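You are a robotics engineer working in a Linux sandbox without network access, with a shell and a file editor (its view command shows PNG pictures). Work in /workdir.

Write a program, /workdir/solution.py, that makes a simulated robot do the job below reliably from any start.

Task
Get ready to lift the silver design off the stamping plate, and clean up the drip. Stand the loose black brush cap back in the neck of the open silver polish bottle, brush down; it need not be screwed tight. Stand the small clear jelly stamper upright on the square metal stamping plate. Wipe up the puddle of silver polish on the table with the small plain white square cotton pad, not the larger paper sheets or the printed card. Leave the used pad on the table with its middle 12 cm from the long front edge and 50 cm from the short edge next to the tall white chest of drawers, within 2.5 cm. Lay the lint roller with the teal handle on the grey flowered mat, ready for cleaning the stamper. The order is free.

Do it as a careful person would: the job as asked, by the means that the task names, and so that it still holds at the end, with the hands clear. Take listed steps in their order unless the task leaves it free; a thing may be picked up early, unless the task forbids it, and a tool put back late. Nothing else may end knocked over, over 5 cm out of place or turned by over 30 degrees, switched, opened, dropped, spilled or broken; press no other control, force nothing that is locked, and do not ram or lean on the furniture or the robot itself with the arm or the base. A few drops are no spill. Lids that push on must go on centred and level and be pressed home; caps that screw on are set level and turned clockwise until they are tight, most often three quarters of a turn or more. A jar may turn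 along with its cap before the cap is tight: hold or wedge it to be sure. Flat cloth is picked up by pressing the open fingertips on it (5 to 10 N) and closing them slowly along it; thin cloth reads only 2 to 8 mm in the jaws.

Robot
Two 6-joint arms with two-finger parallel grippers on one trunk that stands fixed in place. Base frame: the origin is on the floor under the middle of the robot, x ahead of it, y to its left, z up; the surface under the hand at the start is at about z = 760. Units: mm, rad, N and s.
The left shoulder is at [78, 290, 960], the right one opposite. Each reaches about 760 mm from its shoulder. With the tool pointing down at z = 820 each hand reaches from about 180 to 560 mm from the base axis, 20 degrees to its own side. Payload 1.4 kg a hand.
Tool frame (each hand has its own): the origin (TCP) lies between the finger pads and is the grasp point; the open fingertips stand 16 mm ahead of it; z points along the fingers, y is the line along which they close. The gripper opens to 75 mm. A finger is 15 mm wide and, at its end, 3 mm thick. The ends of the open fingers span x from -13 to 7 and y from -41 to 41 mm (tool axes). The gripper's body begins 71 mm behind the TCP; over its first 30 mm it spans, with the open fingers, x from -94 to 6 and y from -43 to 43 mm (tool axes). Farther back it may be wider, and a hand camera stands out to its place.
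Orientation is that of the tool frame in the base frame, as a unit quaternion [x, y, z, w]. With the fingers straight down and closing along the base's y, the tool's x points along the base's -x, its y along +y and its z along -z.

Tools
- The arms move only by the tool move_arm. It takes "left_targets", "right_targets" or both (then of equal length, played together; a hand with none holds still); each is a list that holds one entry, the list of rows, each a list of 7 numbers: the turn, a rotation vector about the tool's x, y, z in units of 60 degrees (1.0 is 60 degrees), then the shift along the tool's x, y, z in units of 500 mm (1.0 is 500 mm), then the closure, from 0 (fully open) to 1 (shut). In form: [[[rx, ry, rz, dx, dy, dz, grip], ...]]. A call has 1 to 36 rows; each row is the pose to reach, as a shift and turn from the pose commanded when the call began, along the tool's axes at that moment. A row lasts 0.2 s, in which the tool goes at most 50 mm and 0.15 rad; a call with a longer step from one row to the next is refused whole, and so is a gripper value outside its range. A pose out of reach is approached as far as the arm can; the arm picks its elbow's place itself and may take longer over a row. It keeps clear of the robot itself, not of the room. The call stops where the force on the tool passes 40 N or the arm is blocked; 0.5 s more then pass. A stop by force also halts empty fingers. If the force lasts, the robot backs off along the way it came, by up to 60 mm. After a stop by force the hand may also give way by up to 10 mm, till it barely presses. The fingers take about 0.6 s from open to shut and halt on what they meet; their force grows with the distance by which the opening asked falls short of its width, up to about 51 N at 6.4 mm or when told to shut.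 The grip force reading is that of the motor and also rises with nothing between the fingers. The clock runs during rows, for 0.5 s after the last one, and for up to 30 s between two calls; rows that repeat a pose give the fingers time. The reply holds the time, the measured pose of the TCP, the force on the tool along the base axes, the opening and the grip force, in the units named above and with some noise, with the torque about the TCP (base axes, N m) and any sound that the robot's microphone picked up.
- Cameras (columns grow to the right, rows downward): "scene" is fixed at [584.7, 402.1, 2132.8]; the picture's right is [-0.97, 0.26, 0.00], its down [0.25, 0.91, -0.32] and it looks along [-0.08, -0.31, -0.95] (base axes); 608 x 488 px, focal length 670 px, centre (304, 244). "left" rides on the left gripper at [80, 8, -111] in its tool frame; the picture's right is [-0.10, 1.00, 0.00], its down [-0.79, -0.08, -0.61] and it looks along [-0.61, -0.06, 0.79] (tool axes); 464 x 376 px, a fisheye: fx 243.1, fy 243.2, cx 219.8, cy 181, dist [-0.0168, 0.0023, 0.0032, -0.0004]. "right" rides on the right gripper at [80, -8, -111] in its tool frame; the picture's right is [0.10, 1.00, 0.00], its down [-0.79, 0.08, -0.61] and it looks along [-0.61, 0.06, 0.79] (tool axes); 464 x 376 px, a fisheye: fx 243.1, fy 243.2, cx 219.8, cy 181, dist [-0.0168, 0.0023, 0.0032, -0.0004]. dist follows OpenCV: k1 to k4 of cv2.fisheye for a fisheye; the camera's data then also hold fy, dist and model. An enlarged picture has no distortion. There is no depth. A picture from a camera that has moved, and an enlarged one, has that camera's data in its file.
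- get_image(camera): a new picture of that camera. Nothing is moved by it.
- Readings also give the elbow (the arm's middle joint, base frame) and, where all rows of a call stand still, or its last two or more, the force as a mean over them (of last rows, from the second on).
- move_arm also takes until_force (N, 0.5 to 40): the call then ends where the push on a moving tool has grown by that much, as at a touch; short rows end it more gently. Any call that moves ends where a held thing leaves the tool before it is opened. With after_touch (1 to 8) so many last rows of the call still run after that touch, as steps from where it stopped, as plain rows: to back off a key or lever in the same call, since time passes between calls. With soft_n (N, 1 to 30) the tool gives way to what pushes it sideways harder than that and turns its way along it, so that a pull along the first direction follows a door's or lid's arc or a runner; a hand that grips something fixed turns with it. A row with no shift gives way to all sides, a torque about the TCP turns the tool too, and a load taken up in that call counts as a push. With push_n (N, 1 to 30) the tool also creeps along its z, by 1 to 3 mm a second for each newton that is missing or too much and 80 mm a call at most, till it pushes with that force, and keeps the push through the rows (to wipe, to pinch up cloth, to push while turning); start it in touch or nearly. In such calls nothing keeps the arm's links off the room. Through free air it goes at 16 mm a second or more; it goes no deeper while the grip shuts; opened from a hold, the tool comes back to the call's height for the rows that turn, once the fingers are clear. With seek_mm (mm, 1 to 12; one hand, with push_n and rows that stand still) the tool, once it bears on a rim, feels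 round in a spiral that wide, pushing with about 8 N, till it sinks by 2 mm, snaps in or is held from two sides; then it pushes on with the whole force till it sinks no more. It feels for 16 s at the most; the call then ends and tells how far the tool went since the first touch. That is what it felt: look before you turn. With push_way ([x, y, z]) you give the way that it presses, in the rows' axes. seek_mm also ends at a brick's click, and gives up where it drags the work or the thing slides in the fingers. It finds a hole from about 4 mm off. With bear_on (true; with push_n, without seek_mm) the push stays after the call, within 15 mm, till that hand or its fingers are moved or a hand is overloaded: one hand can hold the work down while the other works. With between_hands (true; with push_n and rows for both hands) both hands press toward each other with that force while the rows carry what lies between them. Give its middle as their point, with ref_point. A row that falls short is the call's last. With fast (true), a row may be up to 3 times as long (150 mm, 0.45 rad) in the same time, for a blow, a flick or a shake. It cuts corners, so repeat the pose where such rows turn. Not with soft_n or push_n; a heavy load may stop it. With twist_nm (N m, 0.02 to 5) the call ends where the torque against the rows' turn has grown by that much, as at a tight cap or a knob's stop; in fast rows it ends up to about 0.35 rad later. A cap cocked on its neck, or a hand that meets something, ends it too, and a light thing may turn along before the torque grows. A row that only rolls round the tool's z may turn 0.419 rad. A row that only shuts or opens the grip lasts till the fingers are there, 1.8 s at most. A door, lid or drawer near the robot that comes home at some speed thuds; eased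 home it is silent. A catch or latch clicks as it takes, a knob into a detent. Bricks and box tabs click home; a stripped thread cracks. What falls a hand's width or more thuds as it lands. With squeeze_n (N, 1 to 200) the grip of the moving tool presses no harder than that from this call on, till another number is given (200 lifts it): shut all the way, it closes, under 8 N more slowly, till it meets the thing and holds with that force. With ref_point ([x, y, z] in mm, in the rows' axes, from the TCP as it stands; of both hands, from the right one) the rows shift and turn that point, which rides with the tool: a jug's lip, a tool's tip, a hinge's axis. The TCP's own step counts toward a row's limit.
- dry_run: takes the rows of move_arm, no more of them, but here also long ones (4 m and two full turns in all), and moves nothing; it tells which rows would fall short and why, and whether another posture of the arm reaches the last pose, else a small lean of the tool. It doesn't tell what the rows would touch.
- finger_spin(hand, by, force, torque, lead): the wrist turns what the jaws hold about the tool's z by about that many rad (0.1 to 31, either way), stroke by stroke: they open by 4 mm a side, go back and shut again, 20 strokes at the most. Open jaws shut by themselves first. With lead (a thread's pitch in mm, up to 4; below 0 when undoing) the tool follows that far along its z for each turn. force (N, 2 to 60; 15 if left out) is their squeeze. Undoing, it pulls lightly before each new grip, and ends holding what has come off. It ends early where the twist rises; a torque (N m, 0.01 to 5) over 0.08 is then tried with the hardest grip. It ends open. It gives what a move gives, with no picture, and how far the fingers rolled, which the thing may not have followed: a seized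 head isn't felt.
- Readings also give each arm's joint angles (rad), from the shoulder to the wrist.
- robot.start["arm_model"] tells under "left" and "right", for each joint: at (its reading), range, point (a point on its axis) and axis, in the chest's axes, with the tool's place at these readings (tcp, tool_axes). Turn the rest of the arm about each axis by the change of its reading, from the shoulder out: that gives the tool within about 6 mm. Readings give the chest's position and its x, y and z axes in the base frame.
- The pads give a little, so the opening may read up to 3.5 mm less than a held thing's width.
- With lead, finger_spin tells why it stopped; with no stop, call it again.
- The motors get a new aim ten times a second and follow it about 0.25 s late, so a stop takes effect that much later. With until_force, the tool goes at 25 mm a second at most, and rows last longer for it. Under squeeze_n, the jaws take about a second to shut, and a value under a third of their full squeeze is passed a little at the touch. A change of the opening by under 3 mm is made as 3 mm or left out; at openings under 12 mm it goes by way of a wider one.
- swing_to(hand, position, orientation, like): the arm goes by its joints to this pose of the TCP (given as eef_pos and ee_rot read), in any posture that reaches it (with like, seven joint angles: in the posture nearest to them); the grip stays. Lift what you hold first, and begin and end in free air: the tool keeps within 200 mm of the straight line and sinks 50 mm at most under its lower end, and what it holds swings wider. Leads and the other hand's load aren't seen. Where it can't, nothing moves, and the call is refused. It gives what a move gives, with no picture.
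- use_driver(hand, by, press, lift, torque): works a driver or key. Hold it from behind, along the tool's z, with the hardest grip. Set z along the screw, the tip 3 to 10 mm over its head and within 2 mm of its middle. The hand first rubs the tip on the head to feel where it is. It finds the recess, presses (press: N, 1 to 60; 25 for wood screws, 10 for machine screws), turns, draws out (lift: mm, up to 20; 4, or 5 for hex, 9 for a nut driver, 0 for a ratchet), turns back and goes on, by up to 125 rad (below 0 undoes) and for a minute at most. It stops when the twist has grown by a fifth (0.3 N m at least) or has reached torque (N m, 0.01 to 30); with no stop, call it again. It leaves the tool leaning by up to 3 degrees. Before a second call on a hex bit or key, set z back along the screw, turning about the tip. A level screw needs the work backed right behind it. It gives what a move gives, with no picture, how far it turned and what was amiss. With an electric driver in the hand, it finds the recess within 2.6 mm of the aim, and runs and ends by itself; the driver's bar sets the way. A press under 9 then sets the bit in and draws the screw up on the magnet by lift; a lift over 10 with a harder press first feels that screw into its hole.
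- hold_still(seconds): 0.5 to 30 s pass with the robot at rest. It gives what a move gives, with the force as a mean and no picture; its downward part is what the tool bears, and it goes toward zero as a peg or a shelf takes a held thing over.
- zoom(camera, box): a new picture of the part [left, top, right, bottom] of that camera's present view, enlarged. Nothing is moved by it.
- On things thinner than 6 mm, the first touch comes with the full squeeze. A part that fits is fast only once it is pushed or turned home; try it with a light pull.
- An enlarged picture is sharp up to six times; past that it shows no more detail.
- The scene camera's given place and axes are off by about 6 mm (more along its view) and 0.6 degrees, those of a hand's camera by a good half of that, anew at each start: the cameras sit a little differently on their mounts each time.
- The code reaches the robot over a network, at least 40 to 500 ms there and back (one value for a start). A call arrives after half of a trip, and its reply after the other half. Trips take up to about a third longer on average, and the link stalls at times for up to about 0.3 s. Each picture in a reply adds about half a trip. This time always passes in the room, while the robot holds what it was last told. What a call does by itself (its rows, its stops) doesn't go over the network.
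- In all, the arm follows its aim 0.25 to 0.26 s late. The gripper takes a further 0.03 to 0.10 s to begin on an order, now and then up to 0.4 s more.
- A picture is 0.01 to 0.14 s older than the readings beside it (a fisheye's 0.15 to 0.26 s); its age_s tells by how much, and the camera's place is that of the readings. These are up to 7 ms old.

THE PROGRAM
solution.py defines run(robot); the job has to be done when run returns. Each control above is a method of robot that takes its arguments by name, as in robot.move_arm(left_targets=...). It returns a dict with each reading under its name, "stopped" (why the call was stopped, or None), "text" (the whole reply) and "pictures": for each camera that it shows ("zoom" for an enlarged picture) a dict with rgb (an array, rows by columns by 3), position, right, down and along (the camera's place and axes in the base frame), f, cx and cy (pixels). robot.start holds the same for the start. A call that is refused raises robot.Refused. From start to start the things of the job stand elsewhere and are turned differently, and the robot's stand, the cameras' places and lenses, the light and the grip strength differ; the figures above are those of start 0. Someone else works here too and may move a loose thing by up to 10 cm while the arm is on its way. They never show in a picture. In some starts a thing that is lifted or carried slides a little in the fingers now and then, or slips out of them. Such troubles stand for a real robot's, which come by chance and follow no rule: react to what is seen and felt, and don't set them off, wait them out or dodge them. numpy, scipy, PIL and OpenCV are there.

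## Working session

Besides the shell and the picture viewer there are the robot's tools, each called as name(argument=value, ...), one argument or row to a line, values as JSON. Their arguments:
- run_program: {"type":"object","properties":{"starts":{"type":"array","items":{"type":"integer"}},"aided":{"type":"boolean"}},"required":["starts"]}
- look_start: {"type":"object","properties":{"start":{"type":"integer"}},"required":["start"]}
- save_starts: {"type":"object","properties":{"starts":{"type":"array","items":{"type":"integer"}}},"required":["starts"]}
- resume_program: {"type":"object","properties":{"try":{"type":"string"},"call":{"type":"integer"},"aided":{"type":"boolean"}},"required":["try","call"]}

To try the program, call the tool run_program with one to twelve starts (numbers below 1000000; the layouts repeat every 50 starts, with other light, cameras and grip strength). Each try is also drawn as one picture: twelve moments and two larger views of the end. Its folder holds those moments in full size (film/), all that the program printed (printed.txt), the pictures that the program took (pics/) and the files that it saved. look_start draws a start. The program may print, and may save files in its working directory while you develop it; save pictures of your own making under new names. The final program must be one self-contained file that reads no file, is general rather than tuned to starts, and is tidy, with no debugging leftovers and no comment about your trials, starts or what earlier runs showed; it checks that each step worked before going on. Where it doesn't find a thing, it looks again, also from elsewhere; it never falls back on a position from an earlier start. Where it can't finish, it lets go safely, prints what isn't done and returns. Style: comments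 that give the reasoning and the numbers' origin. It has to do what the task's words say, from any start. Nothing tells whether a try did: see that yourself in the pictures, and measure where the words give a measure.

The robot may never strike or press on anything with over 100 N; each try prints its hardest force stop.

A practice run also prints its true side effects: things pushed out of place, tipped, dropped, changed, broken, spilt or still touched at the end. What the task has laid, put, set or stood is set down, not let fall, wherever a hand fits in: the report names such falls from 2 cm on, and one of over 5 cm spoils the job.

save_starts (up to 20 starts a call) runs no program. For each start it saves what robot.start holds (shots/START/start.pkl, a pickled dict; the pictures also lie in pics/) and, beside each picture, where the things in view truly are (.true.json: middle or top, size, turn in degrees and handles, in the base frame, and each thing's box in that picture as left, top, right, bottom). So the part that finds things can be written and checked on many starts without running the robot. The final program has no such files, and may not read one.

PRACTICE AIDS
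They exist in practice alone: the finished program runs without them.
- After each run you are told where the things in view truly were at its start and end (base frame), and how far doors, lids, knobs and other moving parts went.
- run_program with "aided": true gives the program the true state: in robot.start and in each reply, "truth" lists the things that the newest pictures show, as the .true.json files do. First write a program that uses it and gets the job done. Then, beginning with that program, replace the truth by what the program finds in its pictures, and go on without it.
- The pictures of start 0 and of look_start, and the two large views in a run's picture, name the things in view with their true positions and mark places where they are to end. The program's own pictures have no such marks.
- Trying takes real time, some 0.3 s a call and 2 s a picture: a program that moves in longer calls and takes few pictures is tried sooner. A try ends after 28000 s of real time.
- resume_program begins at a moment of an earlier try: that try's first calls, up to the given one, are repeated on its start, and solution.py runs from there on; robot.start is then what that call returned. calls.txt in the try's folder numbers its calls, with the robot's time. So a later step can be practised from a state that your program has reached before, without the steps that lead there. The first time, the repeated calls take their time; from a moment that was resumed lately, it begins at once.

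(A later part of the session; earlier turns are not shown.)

```bash
cd /workdir && cat > src/d_plan.py <<'EOF'


# ---------------------------------------------------------------- planning

def hand_shape(arm, opening):
    """The hand as balls (x, y, z, radius) in tool axes; from its description and side views."""
    balls = []
    for z, back, thick in ((15.5, -9, 3), (9, -14, 3.5), (2, -19, 4.5), (-6, -25, 6), (-14, -30, 9.5),
                           (-23, -37, 13), (-33, -47, 17.5), (-45, -63, 23), (-57, -86, 28)):
        for x in np.linspace(6.5, back, int((6.5 - back) / 10) + 2):
            for y in (opening / 2, opening / 2 + thick):
                balls += [(x, y, z, 0), (x, -y, z, 0)]
    for x in np.linspace(-2, -89, 6):
        for y in np.linspace(-1, 1, 6):
            balls += [(x, y * max(38, opening / 2 + 21), -69, 9), (x, y * 38, -86, 9)]
    balls += [(-44, 0, -110, 34), (-44, 0, -135, 34), (-44, 0, -165, 40), (-44, 0, -200, 40), (-85, 0, -103, 16)]
    x, y, z = arm.mount[0]
    balls += [(rod, y, z - 12, 7) for rod in range(-10, 80, 10)] + [(x + 7.5, y, z - 10, 18)]
    return np.array(balls, float)


# An obstacle is a pair: a function that gives the level distance of points from it, and its top.
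TABLE = (lambda points: np.zeros(points.shape[:-1]), MAT_Z)


def block(x, radius, top, half=(0, 0), ahead=0.0):
    """An obstacle at a thing's place: a rectangle, so far ahead along its heading, with a rim."""
    R = turn(2, x[2] if len(x) > 2 else 0.0)[:2, :2]

    def distance(points):
        local = (points[..., :2] - x[:2]) @ R - [ahead, 0]
        return np.linalg.norm(np.maximum(np.abs(local) - half, 0), axis=-1) - radius

    return distance, top


def clearance(balls, p, R, obstacles):
    """For each pose, the least gap between balls that ride with it and the obstacles."""
    points = p[:, None] + balls[:, :3] @ R.transpose(0, 2, 1)
    radii = np.broadcast_to(balls[:, 3], points.shape[:2])
    gaps = np.full(radii.shape, 40.0)
    for distance, top in obstacles:
        low = points[..., 2] - radii < top + 40
        gap = np.hypot(np.maximum(distance(points[low]), 0), np.maximum(points[low][:, 2] - top, 0)) - radii[low]
        gaps[low] = np.minimum(gaps[low], gap)
    return gaps.min(1)


def raised(arm, p, height, plumb=10.0):
    """A place over p: straight up at first, then also a little nearer, for the reach's sake."""
    return p + height * UP - 0.25 * max(height - plumb, 0) * unit((p - arm.shoulder) * [1, 1, 0])


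def stretch(arm, p, R, plumb=10.0):
    """How near poses and the way down to them are to the arm's limits; infinite beyond them."""
    cost = 0.0
    for place in (p, raised(arm, p, max(45, plumb), plumb)):
        q, spare = arm.solve(place, R)
        room = np.minimum(q - LOW, HIGH - q).min(-1)
        near = np.exp(-np.abs(spare) / 7) + np.exp(-np.abs(room) / 0.06)
        cost = cost + np.where((spare > 2) & (room > 0.02), near, np.inf)
    return cost


def crowding(arm, p, R, opening, obstacles, plumb=10.0):
    """How near the hand comes to things, at poses and on the way down; infinite where it touches."""
    balls = hand_shape(arm, opening)
    gaps = [clearance(balls, raised(arm, p, height, plumb), R, obstacles) for height in (0, 12, 28)]
    gap = np.min(gaps + [clearance(balls[balls[:, 2] < -20], p, R, [TABLE])], 0)
    return np.where(gap > 1.5, 3 * np.exp(-np.abs(gap) / 5), np.inf)


def cheapest(cost, further):
    """The least of cost + further(indices) and its index; further is slow, and never below 0."""
    order = np.argsort(cost)[:min(np.isfinite(cost).sum(), 12000)]
    best = (np.inf, 0)
    for first in range(0, len(order), 400):
        part = order[first:first + 400]
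        if cost[part[0]] > best[0]:
            break
        total = cost[part] + further(part)
        best = min(best, (total.min(), part[total.argmin()]))
    return best


def grasp_axes(axis, across, pitch, roll):
    """Tool axes for holding a rod: the fingers close across it and point pitch off its axis.

    They come from the side opposite to across, rolled about the axis; the hand's body lies over
    the end to which the axis points, its camera over the other.
    """
    inward = np.cos(roll)[:, None] * across + np.sin(roll)[:, None] * np.cross(axis, across)
    z = np.cos(pitch)[:, None] * axis + np.sin(pitch)[:, None] * inward
    x = np.cos(pitch)[:, None] * inward - np.sin(pitch)[:, None] * axis
    return np.stack([x, np.cross(z, x), z], -1)
EOF
python - <<'EOF'
p='/workdir/src/e_things.py';s=open(p).read()
s=s.replace('''    """A kind of thing, known by its outline. Its place is x, y and, unless it is round, a heading."""

    headings = ()
''','''    """A kind of thing, known by its outline. Its place is x, y and, unless it is round, a heading.

    The least scores lie between those of the real thing and of the best look-alike on this table.
    """

    headings = ()

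    def __init__(self, name, least, least_close):
        self.name, self.least, self.least_close = name, least, least_close

    def blocks(self, x):
        return []
''')
s=s.replace('''    def __init__(self, rings, top):
        self.rings, self.top = rings, top
        self.radius = max(radius for radius, _ in rings)
''','''    def __init__(self, name, least, least_close, rings, tiers):
        super().__init__(name, least, least_close)
        self.rings, self.tiers = rings, tiers
        self.radius = max(radius for radius, _ in rings)

    def blocks(self, x):
        return [block(x, radius, top) for radius, top in self.tiers]
''')
s=s.replace('''    def __init__(self, side, z):
        self.radius, self.z = side / 2, z
''','''    def __init__(self, name, least, least_close, side, z):
        super().__init__(name, least, least_close)
        self.radius, self.z = side / 2, z
''')
s=s.replace('''    def cue(self, plan):
        dark =''','''    def blocks(self, x):
        return [block(x, 0, self.z + CAP_RADIUS, (self.radius, CAP_RADIUS))]

    def cue(self, plan):
        dark =''')
s=s.replace('''    def find(self, plan, count=8):
        """Tries''','''    def blocks(self, x):
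        return [block(x, 0, self.z + 23, (56, self.ROLL_RADIUS), 50), block(x, 0, self.z + 11, (53, 11), -53)]

    def find(self, plan, count=8):
        """Tries''')
i=s.index('BODY_RINGS =')
s=s[:i]+'''NECK_Z, SEATED_Z = 808.5, 834.2  # the bottle's rim, and the top of the cap in its place
BODY = [(12.75, 787), (13.75, 762.25)]
BOTTLE = Upright("the open bottle", 0.42, 0.3, [(4.125, NECK_Z), (5.625, NECK_Z)] + BODY, [(14, 795), (7, NECK_Z)])
CAPPED = Upright("the capped bottle", 0.42, 0.3, [(8.0, SEATED_Z - 0.8)] + BODY, [(14, 795), (8.2, SEATED_Z)])
STAMPER = Stamper("the stamper", 0.27, 0.2, [(14.9, 761.5), (16.7, 799.5), (16.6, 804.25), (13.1, 816)], [(17, 819)])
NAIL_STAND = Upright("a nail stand", 0.42, 0.3, [(15.85, 762), (11.25, 762)], [(17, 796)])
PLATE = Plate("the plate", 0.3, 0.3, 59.4, MAT_Z + 1)
PAD = Square("the cotton pad", 0.7, 0.3, 55, TABLE_Z + 2)
CAP = LyingCap("the brush cap", 0.55, 0.25)
ROLLER = Roller("the lint roller", 0.55, 0.25)
'''
open(p,'w').write(s)
p='/workdir/src/b_outline.py';s=open(p).read()
s=s.replace('''    def overhead(self, image, z):''','''    def distance_to(self, mask):
        """A function that gives the level distance of points from a mask; large outside the plan."""
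        nearness = np.maximum(100 - self.step * cv2.distanceTransform(np.uint8(~mask), cv2.DIST_L2, 5), 0)
        return lambda points: 100 - lookup(nearness, (points[..., 1::-1] - self.points[0, 0, 1::-1]) / self.step)

    def overhead(self, image, z):''')
s=s.replace("""        seen = ndimage.minimum_filter(view.rgb.max(2), int(6 * blur)) > 0
""","""        self.seen = seen = ndimage.minimum_filter(view.rgb.max(2), int(6 * blur)) > 0
""")
s=s.replace("""    flat = uv.reshape(-1, 2).astype(np.float32)
    padded = np.pad(flat, ((0, -len(flat) % 512), (0, 0))).reshape(-1, 512, 2)""","""    flat = uv.reshape(-1, 2).astype(np.float32)
    padded = np.pad(flat, ((0, 512 - len(flat) % 512), (0, 0))).reshape(-1, 512, 2)""")
s=s.replace('''def disc(radius):
    return cv2.getStructuringElement(cv2.MORPH_ELLIPSE, (2 * int(radius) + 1,) * 2)
''','''def disc(radius):
    return cv2.getStructuringElement(cv2.MORPH_ELLIPSE, (2 * int(radius) + 1,) * 2)


def broad(mask, radius):
    """The parts of a mask in which a disc of so many pixels fits."""
    return cv2.morphologyEx(np.uint8(mask), cv2.MORPH_OPEN, disc(radius)) > 0
''')
open(p,'w').write(s)
p='/workdir/src/e_things.py';s=open(p).read()
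s=s.replace("ndimage.label(cv2.morphologyEx(teal, cv2.MORPH_OPEN, disc(3 / plan.step)))","ndimage.label(broad(teal, 3 / plan.step))")
s=s.replace("""            _, spread, (along, _) = np.linalg.svd(xy - xy.mean(0), full_matrices=False) if len(xy) > 9 else [(0, 0)] * 3
            length, width = np.sqrt(12 / len(xy)) * np.array(spread)
""","""            _, spread, (along, _) = np.linalg.svd(xy - xy.mean(0), full_matrices=False)
            length, width = np.sqrt(12 / len(xy)) * spread
""")
open(p,'w').write(s)
EOF
cat > src/f_survey.py <<'EOF'


# ---------------------------------------------------------------- the table as a whole

def best_place(shape, plan, allowed=lambda x: True):
    """Where a plan shows a thing, or None."""
    for x, score in shape.find(plan, 12):
        if score > shape.least and allowed(x):
            rivals = (NAIL_STAND, BOTTLE, CAPPED) if shape is STAMPER else ()  # their rings are like its own
            if all(rival.fit(plan.view, x, 6, plan)[1] < max(0.5, 1.3 * score) for rival in rivals):
                return x
    return None


class Survey:
    """What the scene camera shows while the arms are parked."""

    def __init__(self, mat, bottle):
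        self.mat = mat
        mat.refresh()
        self.half = np.abs(mat.outline() - mat.centre).max(0)[:2]
        self.near = Plan(mat.views, mat.centre, self.half, 0.4, 25)
        middle, half = at_height(mat.centre + [-130, 40, 0], TABLE_Z), (320, 500)
        self.wide = Plan(mat.scene.cover(corners(middle, half), 0.9), middle, half, 1.0)
        self._around = None
        self.places = {BOTTLE: best_place(BOTTLE, self.near)}
        if self.places[BOTTLE] is None and bottle is not None:
            self.places[CAPPED] = best_place(CAPPED, self.near, lambda x: np.linalg.norm(x - bottle) < 120)
        self.places[PLATE] = best_place(PLATE, self.near, lambda x: self.on_mat(lifted(x, MAT_Z), 36))
        self.places[CAP] = best_place(CAP, self.near) if self[CAPPED] is None else None
        self.places[STAMPER] = best_place(STAMPER, self.near)
        self.places[ROLLER] = best_place(ROLLER, self.wide)
        self.places[PAD] = best_place(PAD, self.wide, lambda x: not self.on_mat(lifted(x, MAT_Z), 0))
        known = [x[:2] for x in (self[BOTTLE], self[CAPPED], self[STAMPER]) if x is not None]
        self.stands = [x for x, score in NAIL_STAND.find(self.near) if score > NAIL_STAND.least
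                       and all(np.linalg.norm(x - other) > 20 for other in known)]
        self.clutter = self._clutter()

    def __getitem__(self, shape):
        return self.places.get(shape)

    def on_mat(self, points, margin):
        return (np.abs(self.mat.local(points)) < MAT_HALF - margin).all(-1)

    def around(self):
        """A sharp plan that also takes in the table round the mat."""
        if self._around is None:
            views = self.mat.scene.cover(self.mat.outline(125), 0.4)
            self._around = Plan(views, self.mat.centre, self.half + 125, 0.4)
        return self._around

    def obstacles(self, without=None):
        things = [(shape, x) for shape, x in self.places.items() if x is not None and shape is not without]
        return [b for shape, x in things + [(NAIL_STAND, x) for x in self.stands] for b in shape.blocks(x)] + self.clutter

    def _clutter(self):
        """Whatever has sharp edges beside and behind the mat, taken as tall as it might be for its width."""
        plan = self.wide
        shade = np.log(plan.view.rgb + 12.0)
        sharp = np.linalg.norm(plan.blurred(shade, 0.9) - plan.blurred(shade, 2.5), axis=2) > 0.05
        sharp &= ndimage.minimum_filter(plan.seen, 15) & ~self.on_mat(plan.points, -9)
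        sharp &= self.mat.local(plan.points)[..., 0] > -MAT_HALF[0] - 10
        for shape, x in self.places.items():
            for distance, _ in shape.blocks(x) if x is not None else ():
                sharp &= distance(plan.points) > 20
        mask = ndimage.binary_fill_holes(cv2.morphologyEx(np.uint8(broad(sharp, 1)), cv2.MORPH_CLOSE, disc(3)))
        mask &= ~self.on_mat(plan.points, -9)
        return [(plan.distance_to(broad(mask, width / 2)), TABLE_Z + height) for width, height in ((4, 15), (22, 72), (58, 180))]

    def bare_mat(self):
        """A function that tells how far points lie inside the part of the mat on which nothing is."""
        plan = self.near
        taken = broad(plan.blurred(plan.relief, 1.0) > 0.3, 9 / plan.step)  # sheets and cards
        taken |= ~self.on_mat(plan.points, 0) | ~plan.seen
        things = self.obstacles(ROLLER)
        if self[PLATE] is not None:
            things.append(block(self[PLATE], 0, MAT_Z, (30, 30)))
        for distance, _ in things:
            taken |= distance(plan.points) < 1
        inside = plan.distance_to(taken)
        return lambda points: inside(points) * self.on_mat(points, 0)

    def puddles(self):
        """The patches of polish on the bare table, as their points, the largest first.

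        Silver is hardly darker than the table, but bluer by about 8 per cent, also in a shadow.
        """
        plan = self.wide
        shade = np.log(plan.view.rgb + 12.0)
        tint = plan.blurred(shade[..., 2] - shade[..., 0], 1.5)
        tint -= cv2.resize(ndimage.median_filter(tint[::5, ::5], 19), tuple(plan.view.size))
        bare = ndimage.minimum_filter(plan.seen, 15) & (self.mat.local(plan.points)[..., 0] < -MAT_HALF[0] - 10)
        things = self.obstacles() + ([] if self[PAD] is None else [block(self[PAD], 0, TABLE_Z, (27, 27))])
        for distance, _ in things:
            bare &= distance(plan.points) > 5
        labels, _ = ndimage.label(broad((tint > 0.035) & bare, 2))
        found = []
        for label, box in enumerate(ndimage.find_objects(labels), 1):
            around = tuple(slice(max(side.start - 8, 0), side.stop + 8) for side in box)
            patch = labels[around] == label
            plain = np.abs(plan.relief[around][cv2.dilate(np.uint8(patch), disc(7)) > 0]) < 0.4
            if patch.sum() > 40 and max(patch.shape) < 120 and plain.mean() > 0.95 and tint[around][patch].max() < 0.2:
                found.append(plan.points[around][patch])
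        return sorted(found, key=len, reverse=True)


def table_edge(views, start, out, half):
    """A point of the table's edge and its outward direction, or None.

    It is sought along rays from start outward, up to half to either side. The wooden floor beyond
    the edge is far redder than the table; a shadow's edge makes no such step.
    """
    side, offsets, reach = np.cross(UP, out), np.arange(-half, half + 1, 3.0), np.arange(320.0)
    rgb = mosaic(views, start + offsets[:, None, None] * side + reach[:, None] * out)
    shade = np.log(rgb + 12)
    step = ndimage.gaussian_filter(shade[..., 0] - shade[..., 2], (0.7, 3), order=(0, 1))
    step *= ndimage.minimum_filter1d(rgb.max(2), 17, axis=1) > 0
    first = (step > 0.015).argmax(1)
    k, rise = peak(np.where(np.abs(reach - first[:, None] - 5) <= 8, step, 0))
    offsets, k = offsets[rise > 0.02], k[rise > 0.02]
    if len(k) < 10:
        return None
    fit = least_squares(lambda v: v[0] + v[1] * offsets - k, [np.median(k), 0], loss="cauchy", f_scale=2, x_scale=[1, 0.01])
    good = np.abs(fit.fun) < 3
    if good.sum() < max(10, 0.6 * len(k)) or abs(fit.x[1]) > 0.2:
        return None
    middle = offsets[good].mean()
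    return start + middle * side + (fit.x[0] + fit.x[1] * middle) * out, unit(out - fit.x[1] * side)
EOF
cat > t18.py <<'EOF'
from data import *
class Sc:
    def __init__(s,V): s.V=V
    def cover(s,o,step): return tag(s.V,'wide','front') if step>.6 else tag(s.V,'mat')
def fake(run):
    V,c,yaw,T,m,W=load(run)
    mat=Mat.__new__(Mat);mat.centre=c;mat.yaw=yaw;mat.views=tag(V,'mat');mat.scene=Sc(V);mat.refresh=lambda:None
    return mat,V,c,yaw,T,m,W
if __name__=='__main__':
  ims=[]
  for run in RUNS[:12]:
    mat,V,c,yaw,T,m,W=fake(run);t=time.time()
    S=Survey(mat,None);P=S.puddles()
    e=table_edge(tag(V,'wide'),W(m+[-220,-300,-1]),np.array([-1.,0,0]),150)
    print(run[9:],[k.name for k,v in S.places.items() if v is None],len(S.stands),[(len(p),(p.mean(0)-c)[:2].round().tolist()) for p in P],e and (((e[0]-c)@turn(2,yaw))[0].round(1),round(np.degrees(np.arctan2(-e[1][1],-e[1][0])-yaw),1)),f'{time.time()-t:.0f}s')
    if run in (RUNS[0],RUNS[8],RUNS[9],RUNS[11]):
        im=bright(S.wide.view.rgb,.8).astype(float)
        for d,top in S.obstacles(): k=d(S.wide.points)<=0.01;im[k]=im[k]*.6+.4*np.array([0,255,0] if top<780 else [255,160,0] if top<840 else [255,0,0])
        k=S.bare_mat()(S.wide.points)>4;im[k]=im[k]*.6+[0,0,100]
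        ims.append(cv2.resize(im.astype(np.uint8),None,fx=.6,fy=.6,interpolation=cv2.INTER_AREA))
  save('v/a.png',tile(ims,2))
EOF
python t18.py
```

```text
0 [] 3 [(1210, [-249.0, -2.0]), (569, [-413.0, -155.0]), (65, [-369.0, 188.0]), (62, [-413.0, -217.0]), (49, [-391.0, -128.0])] (np.float64(-416.8), np.float64(-0.0)) 10s
2 [] 3 [(1235, [-249.0, 0.0]), (813, [-434.0, 130.0]), (177, [-414.0, -444.0]), (71, [-416.0, -177.0])] (np.float64(-416.9), np.float64(0.0)) 10s
3 [] 3 [(1182, [-249.0, 1.0]), (981, [-432.0, 108.0]), (310, [-416.0, -326.0]), (290, [-415.0, -207.0]), (267, [-416.0, -434.0]), (135, [-393.0, -182.0]), (107, [-416.0, -268.0])] (np.float64(-416.7), np.float64(-0.0)) 10s
5 [] 3 [(1151, [-249.0, 2.0])] (np.float64(-416.6), np.float64(0.1)) 11s
7 [] 3 [(1210, [-249.0, 1.0])] (np.float64(-417.4), np.float64(-0.0)) 10s
10 [] 3 [(1148, [-249.0, -1.0]), (238, [-417.0, 308.0]), (44, [-449.0, -138.0])] (np.float64(-417.0), np.float64(0.1)) 11s
11 [] 3 [(1162, [-249.0, -2.0])] (np.float64(-417.3), np.float64(-0.0)) 10s
14 [] 4 [(1199, [-249.0, 3.0]), (507, [-411.0, 495.0]), (198, [-411.0, 404.0]), (113, [-411.0, 307.0]), (86, [-412.0, 330.0])] (np.float64(-416.9), np.float64(-0.0)) 11s
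17 [] 3 [(1187, [-249.0, 3.0])] None 12s
23 [] 3 [(1149, [-249.0, -0.0])] None 11s
25 [] 3 [(1159, [-249.0, -1.0])] (np.float64(-416.6), np.float64(-0.1)) 11s
28 [] 3 [(1205, [-249.0, 2.0])] None 11s
```

View /workdir/v/a.png

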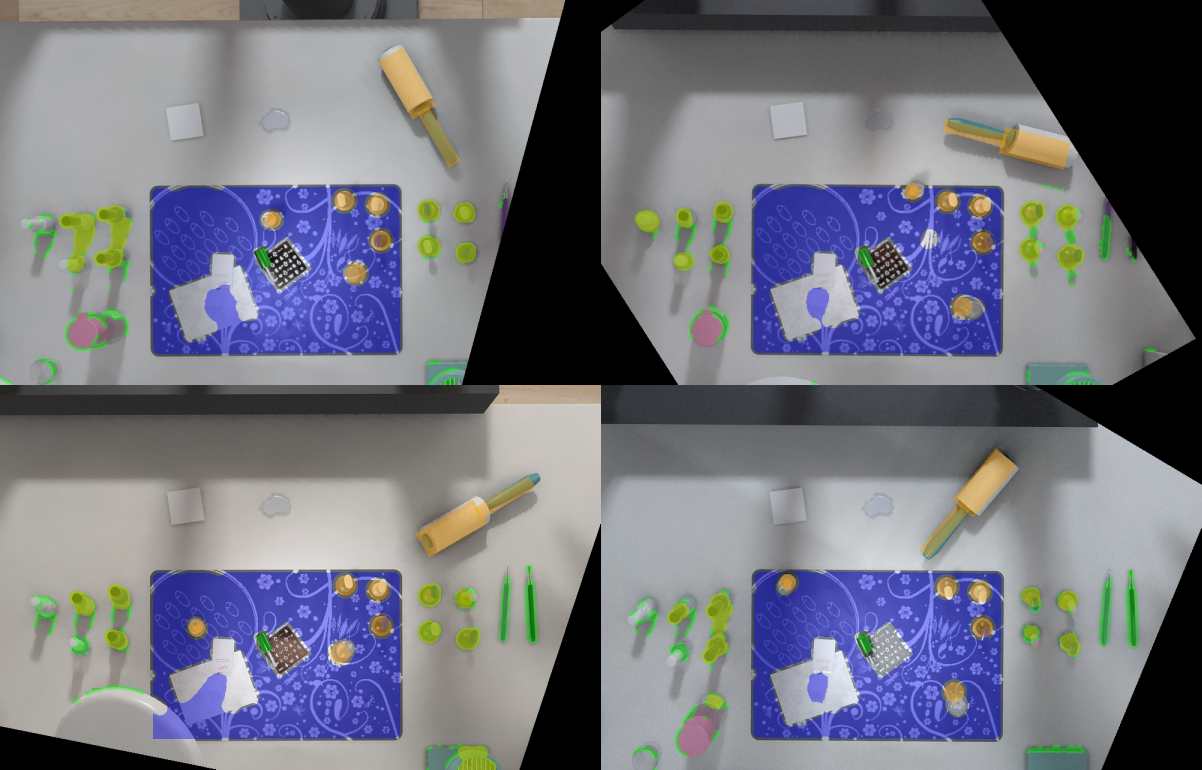

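```bash
cd /workdir && wc -l src/*.py *.py && cat src/a_core.py
```

```text
   307 src/a_core.py
   125 src/b_outline.py
   255 src/c_arm.py
    95 src/d_plan.py
   183 src/e_things.py
   128 src/f_survey.py
    16 data.py
    60 dev.py
    93 exp1.py
    28 exp2.py
    25 exp3.py
    30 exp4.py
    67 feas.py
    19 kin0.py
    19 lay.py
   101 lib.py
    67 loc0.py
     8 show.py
    19 side.py
     2 solution.py
    16 t1.py
     7 t10.py
    11 t11.py
     7 t12.py
    10 t13.py
    13 t14.py
    10 t15.py
    12 t16.py
    21 t17.py
    21 t18.py
    18 t2.py
    25 t3.py
     9 t4.py
     9 t5.py
    21 t6.py
     9 t7.py
    27 t8.py
    10 t9.py
    37 tools.py
    50 vis0.py
  1990 total
import copy

import cv2
import numpy as np
from scipy import ndimage
from scipy.optimize import least_squares
from scipy.spatial.transform import Rotation

# All lengths are mm, in the base frame. The things' sizes were measured in enlarged pictures.
TABLE_Z = 760.0
MAT_Z = 761.0
MAT_HALF = np.array([142.5, 210.0])
UP = np.array([0.0, 0.0, 1.0])


class Trouble(Exception):
    """A step did not work out; the caller may look again and retry."""


# ---------------------------------------------------------------- geometry

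def turn(axis, angle):
    return Rotation.from_rotvec(np.multiply.outer(angle, np.eye(3)[axis])).as_matrix()


def heading(angle):
    return np.stack([np.cos(angle), np.sin(angle), np.zeros_like(angle)], -1)


def unit(v):
    return v / np.linalg.norm(v, axis=-1, keepdims=True)


def rotvec(R):
    return Rotation.from_matrix(R).as_rotvec()


def spin(v):
    return Rotation.from_rotvec(v).as_matrix()


def at_height(p, z):
    return np.array([p[0], p[1], z], float)


def combinations(*values):
    return [a.ravel() for a in np.meshgrid(*values, indexing="ij")]


def leaning(azimuth, lean):
    """Tool axes with the fingers leaning from straight down toward an azimuth, closing level."""
    return turn(2, azimuth) @ turn(1, np.pi - lean)


def grid(centre, half, step, yaw=0.0):
    """Points of a level rectangle; rows run along its own x, columns along its y."""
    x, y = (np.arange(-h, h + step / 2, step) for h in half)
    R = turn(2, yaw)
    return centre + x[:, None, None] * R[:, 0] + y[None, :, None] * R[:, 1]


def corners(centre, half, yaw=0.0):
    signs = np.array([[1, 1], [1, -1], [-1, -1], [-1, 1]])
    return centre + (signs * half) @ turn(2, yaw)[:, :2].T


def grey(rgb):
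    return cv2.cvtColor(rgb, cv2.COLOR_RGB2GRAY).astype(np.float32)


def peak(values):
    """Place of the largest value along the last axis, refined by a parabola, and that value."""
    k = np.clip(values.argmax(-1), 1, values.shape[-1] - 2)[..., None]
    a, b, c = (np.take_along_axis(values, k + i, -1)[..., 0] for i in (-1, 0, 1))
    return k[..., 0] + np.clip((c - a) / np.maximum(2 * (2 * b - a - c), 1e-9), -1, 1), b


# ---------------------------------------------------------------- cameras

class View:
    """A picture and the camera that took it."""

    def __init__(self, picture):
        self.rgb = picture["rgb"]
        self.C = np.array(picture["position"], float)
        u, _, vt = np.linalg.svd(np.stack([picture[k] for k in ("right", "down", "along")], 1))
        self.R = u @ vt
        self.f = np.array([picture["f"], picture.get("fy", picture["f"])])
        self.centre = np.array([picture["cx"], picture["cy"]]) - 0.5  # arrays index pixel middles
        self.dist = picture["dist"] if picture.get("model") == "fisheye" else None
        self.size = np.array(self.rgb.shape[1::-1])

    def placed(self, C, R):
        other = copy.copy(self)
        other.C, other.R = C, R
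        return other

    def nudged(self, v):
        return self.placed(self.C + v[3:6], self.R @ spin(v[:3]))

    def _stretch(self, angle):
        return np.polyval([*self.dist[::-1], 1.0], angle * angle)

    def pixels(self, points):
        d = (np.asarray(points, float) - self.C) @ self.R
        if self.dist is None:
            return d[..., :2] / np.maximum(d[..., 2:], 1e-3) * self.f + self.centre
        r = np.hypot(d[..., :1], d[..., 1:2]) + 1e-9
        angle = np.arctan2(r, d[..., 2:])
        return d[..., :2] / r * angle * self._stretch(angle) * self.f + self.centre

    def rays(self, pixels):
        n = (np.asarray(pixels, float) - self.centre) / self.f
        if self.dist is None:
            return unit(np.concatenate([n, np.ones_like(n[..., :1])], -1)) @ self.R.T
        angle = r = np.linalg.norm(n, axis=-1, keepdims=True) + 1e-9
        for _ in range(3):
            angle = r / self._stretch(angle)
        return np.concatenate([n / r * np.sin(angle), np.cos(angle)], -1) @ self.R.T

    def hit(self, pixels, z):
        d = self.rays(pixels)
        return self.C + d * (z - self.C[2]) / np.minimum(d[..., 2:], -1e-3)

    def inset(self, points):
        """How many pixels inside the picture's frame the points fall."""
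        uv = self.pixels(points)
        return np.minimum(uv, self.size - 1 - uv).min(-1)

    def sample(self, points, image=None):
        uv = self.pixels(points).astype(np.float32)
        return cv2.remap(self.rgb if image is None else image, uv, None, cv2.INTER_LINEAR,
                         borderMode=cv2.BORDER_REPLICATE)


def mosaic(views, points):
    """Colours of a 2-D array of points, blended from overlapping views; black where unseen."""
    total = np.zeros(points.shape, np.float32)
    weight = np.zeros(points.shape[:2] + (1,), np.float32)
    for view in views:
        w = np.clip(view.inset(points), 0, 30)[..., None]
        if w.any():
            total += view.sample(points) * w
            weight += w
    return total / np.maximum(weight, 1e-6)


class SceneCamera:
    """The fixed camera. Its given place is only approximate, until the mat has refined it."""

    def __init__(self, robot):
        self.robot = robot
        self.view = View(robot.start["pictures"]["scene"])

    def picture(self):
        picture = self.robot.get_image(camera="scene")["pictures"]["scene"]
        return View(picture).placed(self.view.C, self.view.R)

    def cover(self, outline, step):
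        """Enlarged pictures that together show a convex outline at about step mm a pixel."""
        view = self.view
        uv = view.pixels(outline)
        depth = (outline.mean(0) - view.C) @ view.R[:, 2]
        size = view.size * np.clip(step * view.f[0] / depth, 1 / 6, 1)
        low = np.clip(uv.min(0), 0, view.size - size)
        high = np.clip(uv.max(0) - size, low, view.size - size)
        counts = np.ceil((high - low) / (0.95 * size)).astype(int) + 1
        views = []
        for u, v in zip(*combinations(*(np.linspace(*a) for a in zip(low, high, counts)))):
            box = np.float32([u, v] + size * np.array([[0, 0], [1, 0], [1, 1], [0, 1]]))
            if cv2.intersectConvexConvex(box, np.float32(uv))[0] > 1:
                reply = self.robot.zoom(camera="scene", box=box[[0, 2]].ravel().tolist())
                views.append(View(reply["pictures"]["zoom"]).placed(view.C, view.R))
        return views


class Mat:
    """The flowered mat: a sharp top view of it is the map by which the hands find their place."""

    STEP = 0.4

    def __init__(self, scene):
        self.scene = scene
        self._find_roughly()
        self._fit_edges(scene.cover(self.outline(30), self.STEP))
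        self.points = grid(self.centre, MAT_HALF + 25, self.STEP, self.yaw)
        self._rays = {}
        self._draw()

    def outline(self, margin=0.0):
        return corners(self.centre, MAT_HALF + margin, self.yaw)

    def local(self, points):
        return ((points - self.centre) @ turn(2, self.yaw))[..., :2]

    def refresh(self):
        self.views = self.scene.cover(self.outline(25), self.STEP)
        self._draw()

    def _draw(self):
        self.rgb = mosaic(self.views, self.points)
        self.grey = grey(self.rgb)
        seen = ndimage.minimum_filter(self.grey, 9) > 0
        self._soft = cv2.GaussianBlur(self.grey, (0, 0), 1.2) * seen

    def _find_roughly(self):
        """The rectangle of the mat's size that is darker inside than outside on all four sides."""
        view, step, best = self.scene.picture(), 4.0, (0.0,)
        nx, ny = np.round(MAT_HALF / step).astype(int)
        for yaw in np.radians(np.arange(-30, 31, 1.5)):
            points = grid(np.array([620.0, 0.0, MAT_Z]), (360, 520), step, yaw)
            shade = np.log(grey(view.sample(points)) + 5)
            score = 0.0
            for axis, half, length in ((0, nx, ny), (1, ny, nx)):
                rise = np.roll(shade, -2, axis) - np.roll(shade, 2, axis)
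                for side in (1, -1):
                    edge = ndimage.uniform_filter1d(np.clip(side * rise, -0.4, 0.4), 2 * length, 1 - axis)
                    score = score + np.roll(edge, -side * half, axis) / 4
            k = np.unravel_index(score.argmax(), score.shape)
            best = max(best, (score[k], yaw, points[k]), key=lambda b: b[0])
        if best[0] < 0.12:
            raise Trouble("the mat is not in sight")
        _, self.yaw, self.centre = best

    def _fit_edges(self, views):
        """Four straight edges of known length fix the camera's height and lean over the table."""
        given, centre, yaw = self.scene.view, self.centre, self.yaw
        v = np.zeros(9)

        def errors(v, edges):
            camera, R = given.nudged(v), turn(2, yaw + v[8])
            off = [((camera.hit(uv, MAT_Z) - centre - [v[6], v[7], 0]) @ R)[:, axis] - place
                   for axis, place, uv in edges]
            return np.concatenate(off + [v[:3] / 0.06, v[3:6] / 50])  # the given place, weakly

        for reach in (12, 3, 1.5):
            edges, camera = [], given.nudged(v)
            self.views = [view.placed(camera.C, camera.R) for view in views]
            for axis, side in ((0, 1), (0, -1), (1, 1), (1, -1)):
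                along = np.arange(20 - MAT_HALF[1 - axis], MAT_HALF[1 - axis] - 20, 3.0)
                out = side * turn(2, self.yaw)[:, axis]
                line = self.centre + MAT_HALF[axis] * out + along[:, None] * turn(2, self.yaw)[:, 1 - axis]
                shade = grey(mosaic(self.views, line[:, None] + np.arange(-reach, reach, 0.2)[:, None] * out))
                k, rise = peak(ndimage.gaussian_filter1d(shade, 2, axis=1, order=1))
                good = (rise > 2) & (shade.min(1) > 0)
                found = line + (0.2 * k - reach)[:, None] * out
                edges.append((axis, side * MAT_HALF[axis], camera.pixels(found[good])))
            fit = least_squares(errors, v, args=(edges,), loss="cauchy", f_scale=reach / 10,
                                x_scale=[0.001] * 3 + [1] * 5 + [0.001])
            v = fit.x
            self.centre, self.yaw = centre + [v[6], v[7], 0], yaw + v[8]
        if (np.abs(fit.fun) < 0.3).sum() < 150:
            raise Trouble("the mat's edges are not clear")
        self.scene.view = camera = given.nudged(v)
        self.views = [view.placed(camera.C, camera.R) for view in views]

    def _expected(self, view):
        """The map as a camera would see it, and where it is known."""
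        key = (*view.f, *view.centre)
        if key not in self._rays:
            u, v = ((np.arange(2 * n) + 0.5) / 2 - 0.5 for n in view.size)
            self._rays[key] = (view.rays(np.stack(np.meshgrid(u, v), -1)) @ view.R).astype(np.float32)
        d = self._rays[key] @ (view.R.T @ turn(2, self.yaw)).astype(np.float32)
        start = self.local(view.C) - self.local(self.points[0, 0])
        place = (start + d[..., :2] * ((MAT_Z - view.C[2]) / np.minimum(d[..., 2:], -1e-3))) / self.STEP
        image = cv2.remap(self._soft, place[..., ::-1].astype(np.float32), None, cv2.INTER_LINEAR)
        image, known = (cv2.resize(a, tuple(view.size), interpolation=cv2.INTER_AREA)
                        for a in (image, np.float32(image > 0)))
        return image, known > 0.99

    def _matches(self, view, shade, reach, half):
        """Map points and the pixels at which the patches round them are really seen."""
        expected, known = self._expected(view)
        known = ndimage.minimum_filter(known, 2 * half + 1, mode="constant")
        padded = cv2.copyMakeBorder(shade, *[reach] * 4, cv2.BORDER_REPLICATE)
        pairs = []
        for y, x in np.argwhere(known[::half, ::half]) * half:
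            patch = expected[y - half:y + half + 1, x - half:x + half + 1]
            if patch.std() < 8:
                continue
            window = padded[y - half:y + half + 1 + 2 * reach, x - half:x + half + 1 + 2 * reach]
            fit = cv2.matchTemplate(window, patch, cv2.TM_CCOEFF_NORMED)
            _, best, _, (i, j) = cv2.minMaxLoc(fit)
            if best > 0.65 and 0 < min(i, j) and max(i, j) < 2 * reach:
                pairs.append((x, y, x + peak(fit[j])[0] - reach, y + peak(fit[:, i])[0] - reach))
        pairs = np.array(pairs, float).reshape(-1, 4)
        return view.hit(pairs[:, :2], MAT_Z), pairs[:, 2:]

    def locate(self, view, reach):
        """A hand camera's true place, searched within reach pixels; None if the match is poor."""
        shade, v = grey(view.rgb), np.zeros(6)

        def errors(v, points, seen):
            return np.concatenate([(view.nudged(v).pixels(points) - seen).ravel(), v[:3] * 2, v[3:] / 30])

        for reach, half in ((reach, 14), (6, 10), (3, 8), (3, 8), (3, 8)):
            found, before = self._matches(view.nudged(v), shade, reach, half), v
            if len(found[0]) < 12:
                return None
            for scale in (reach / 3, reach / 10):
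                fit = least_squares(errors, v, args=found, loss="cauchy", f_scale=scale,
                                    x_scale=[0.005] * 3 + [1] * 3)
                v = fit.x
            if reach == 3 and np.abs(v - before)[3:].max() < 0.3:
                break
        good = np.linalg.norm(fit.fun[:-6].reshape(-1, 2), axis=1) < 0.6
        return view.nudged(v) if good.sum() >= 45 and good.mean() > 0.6 else None
```

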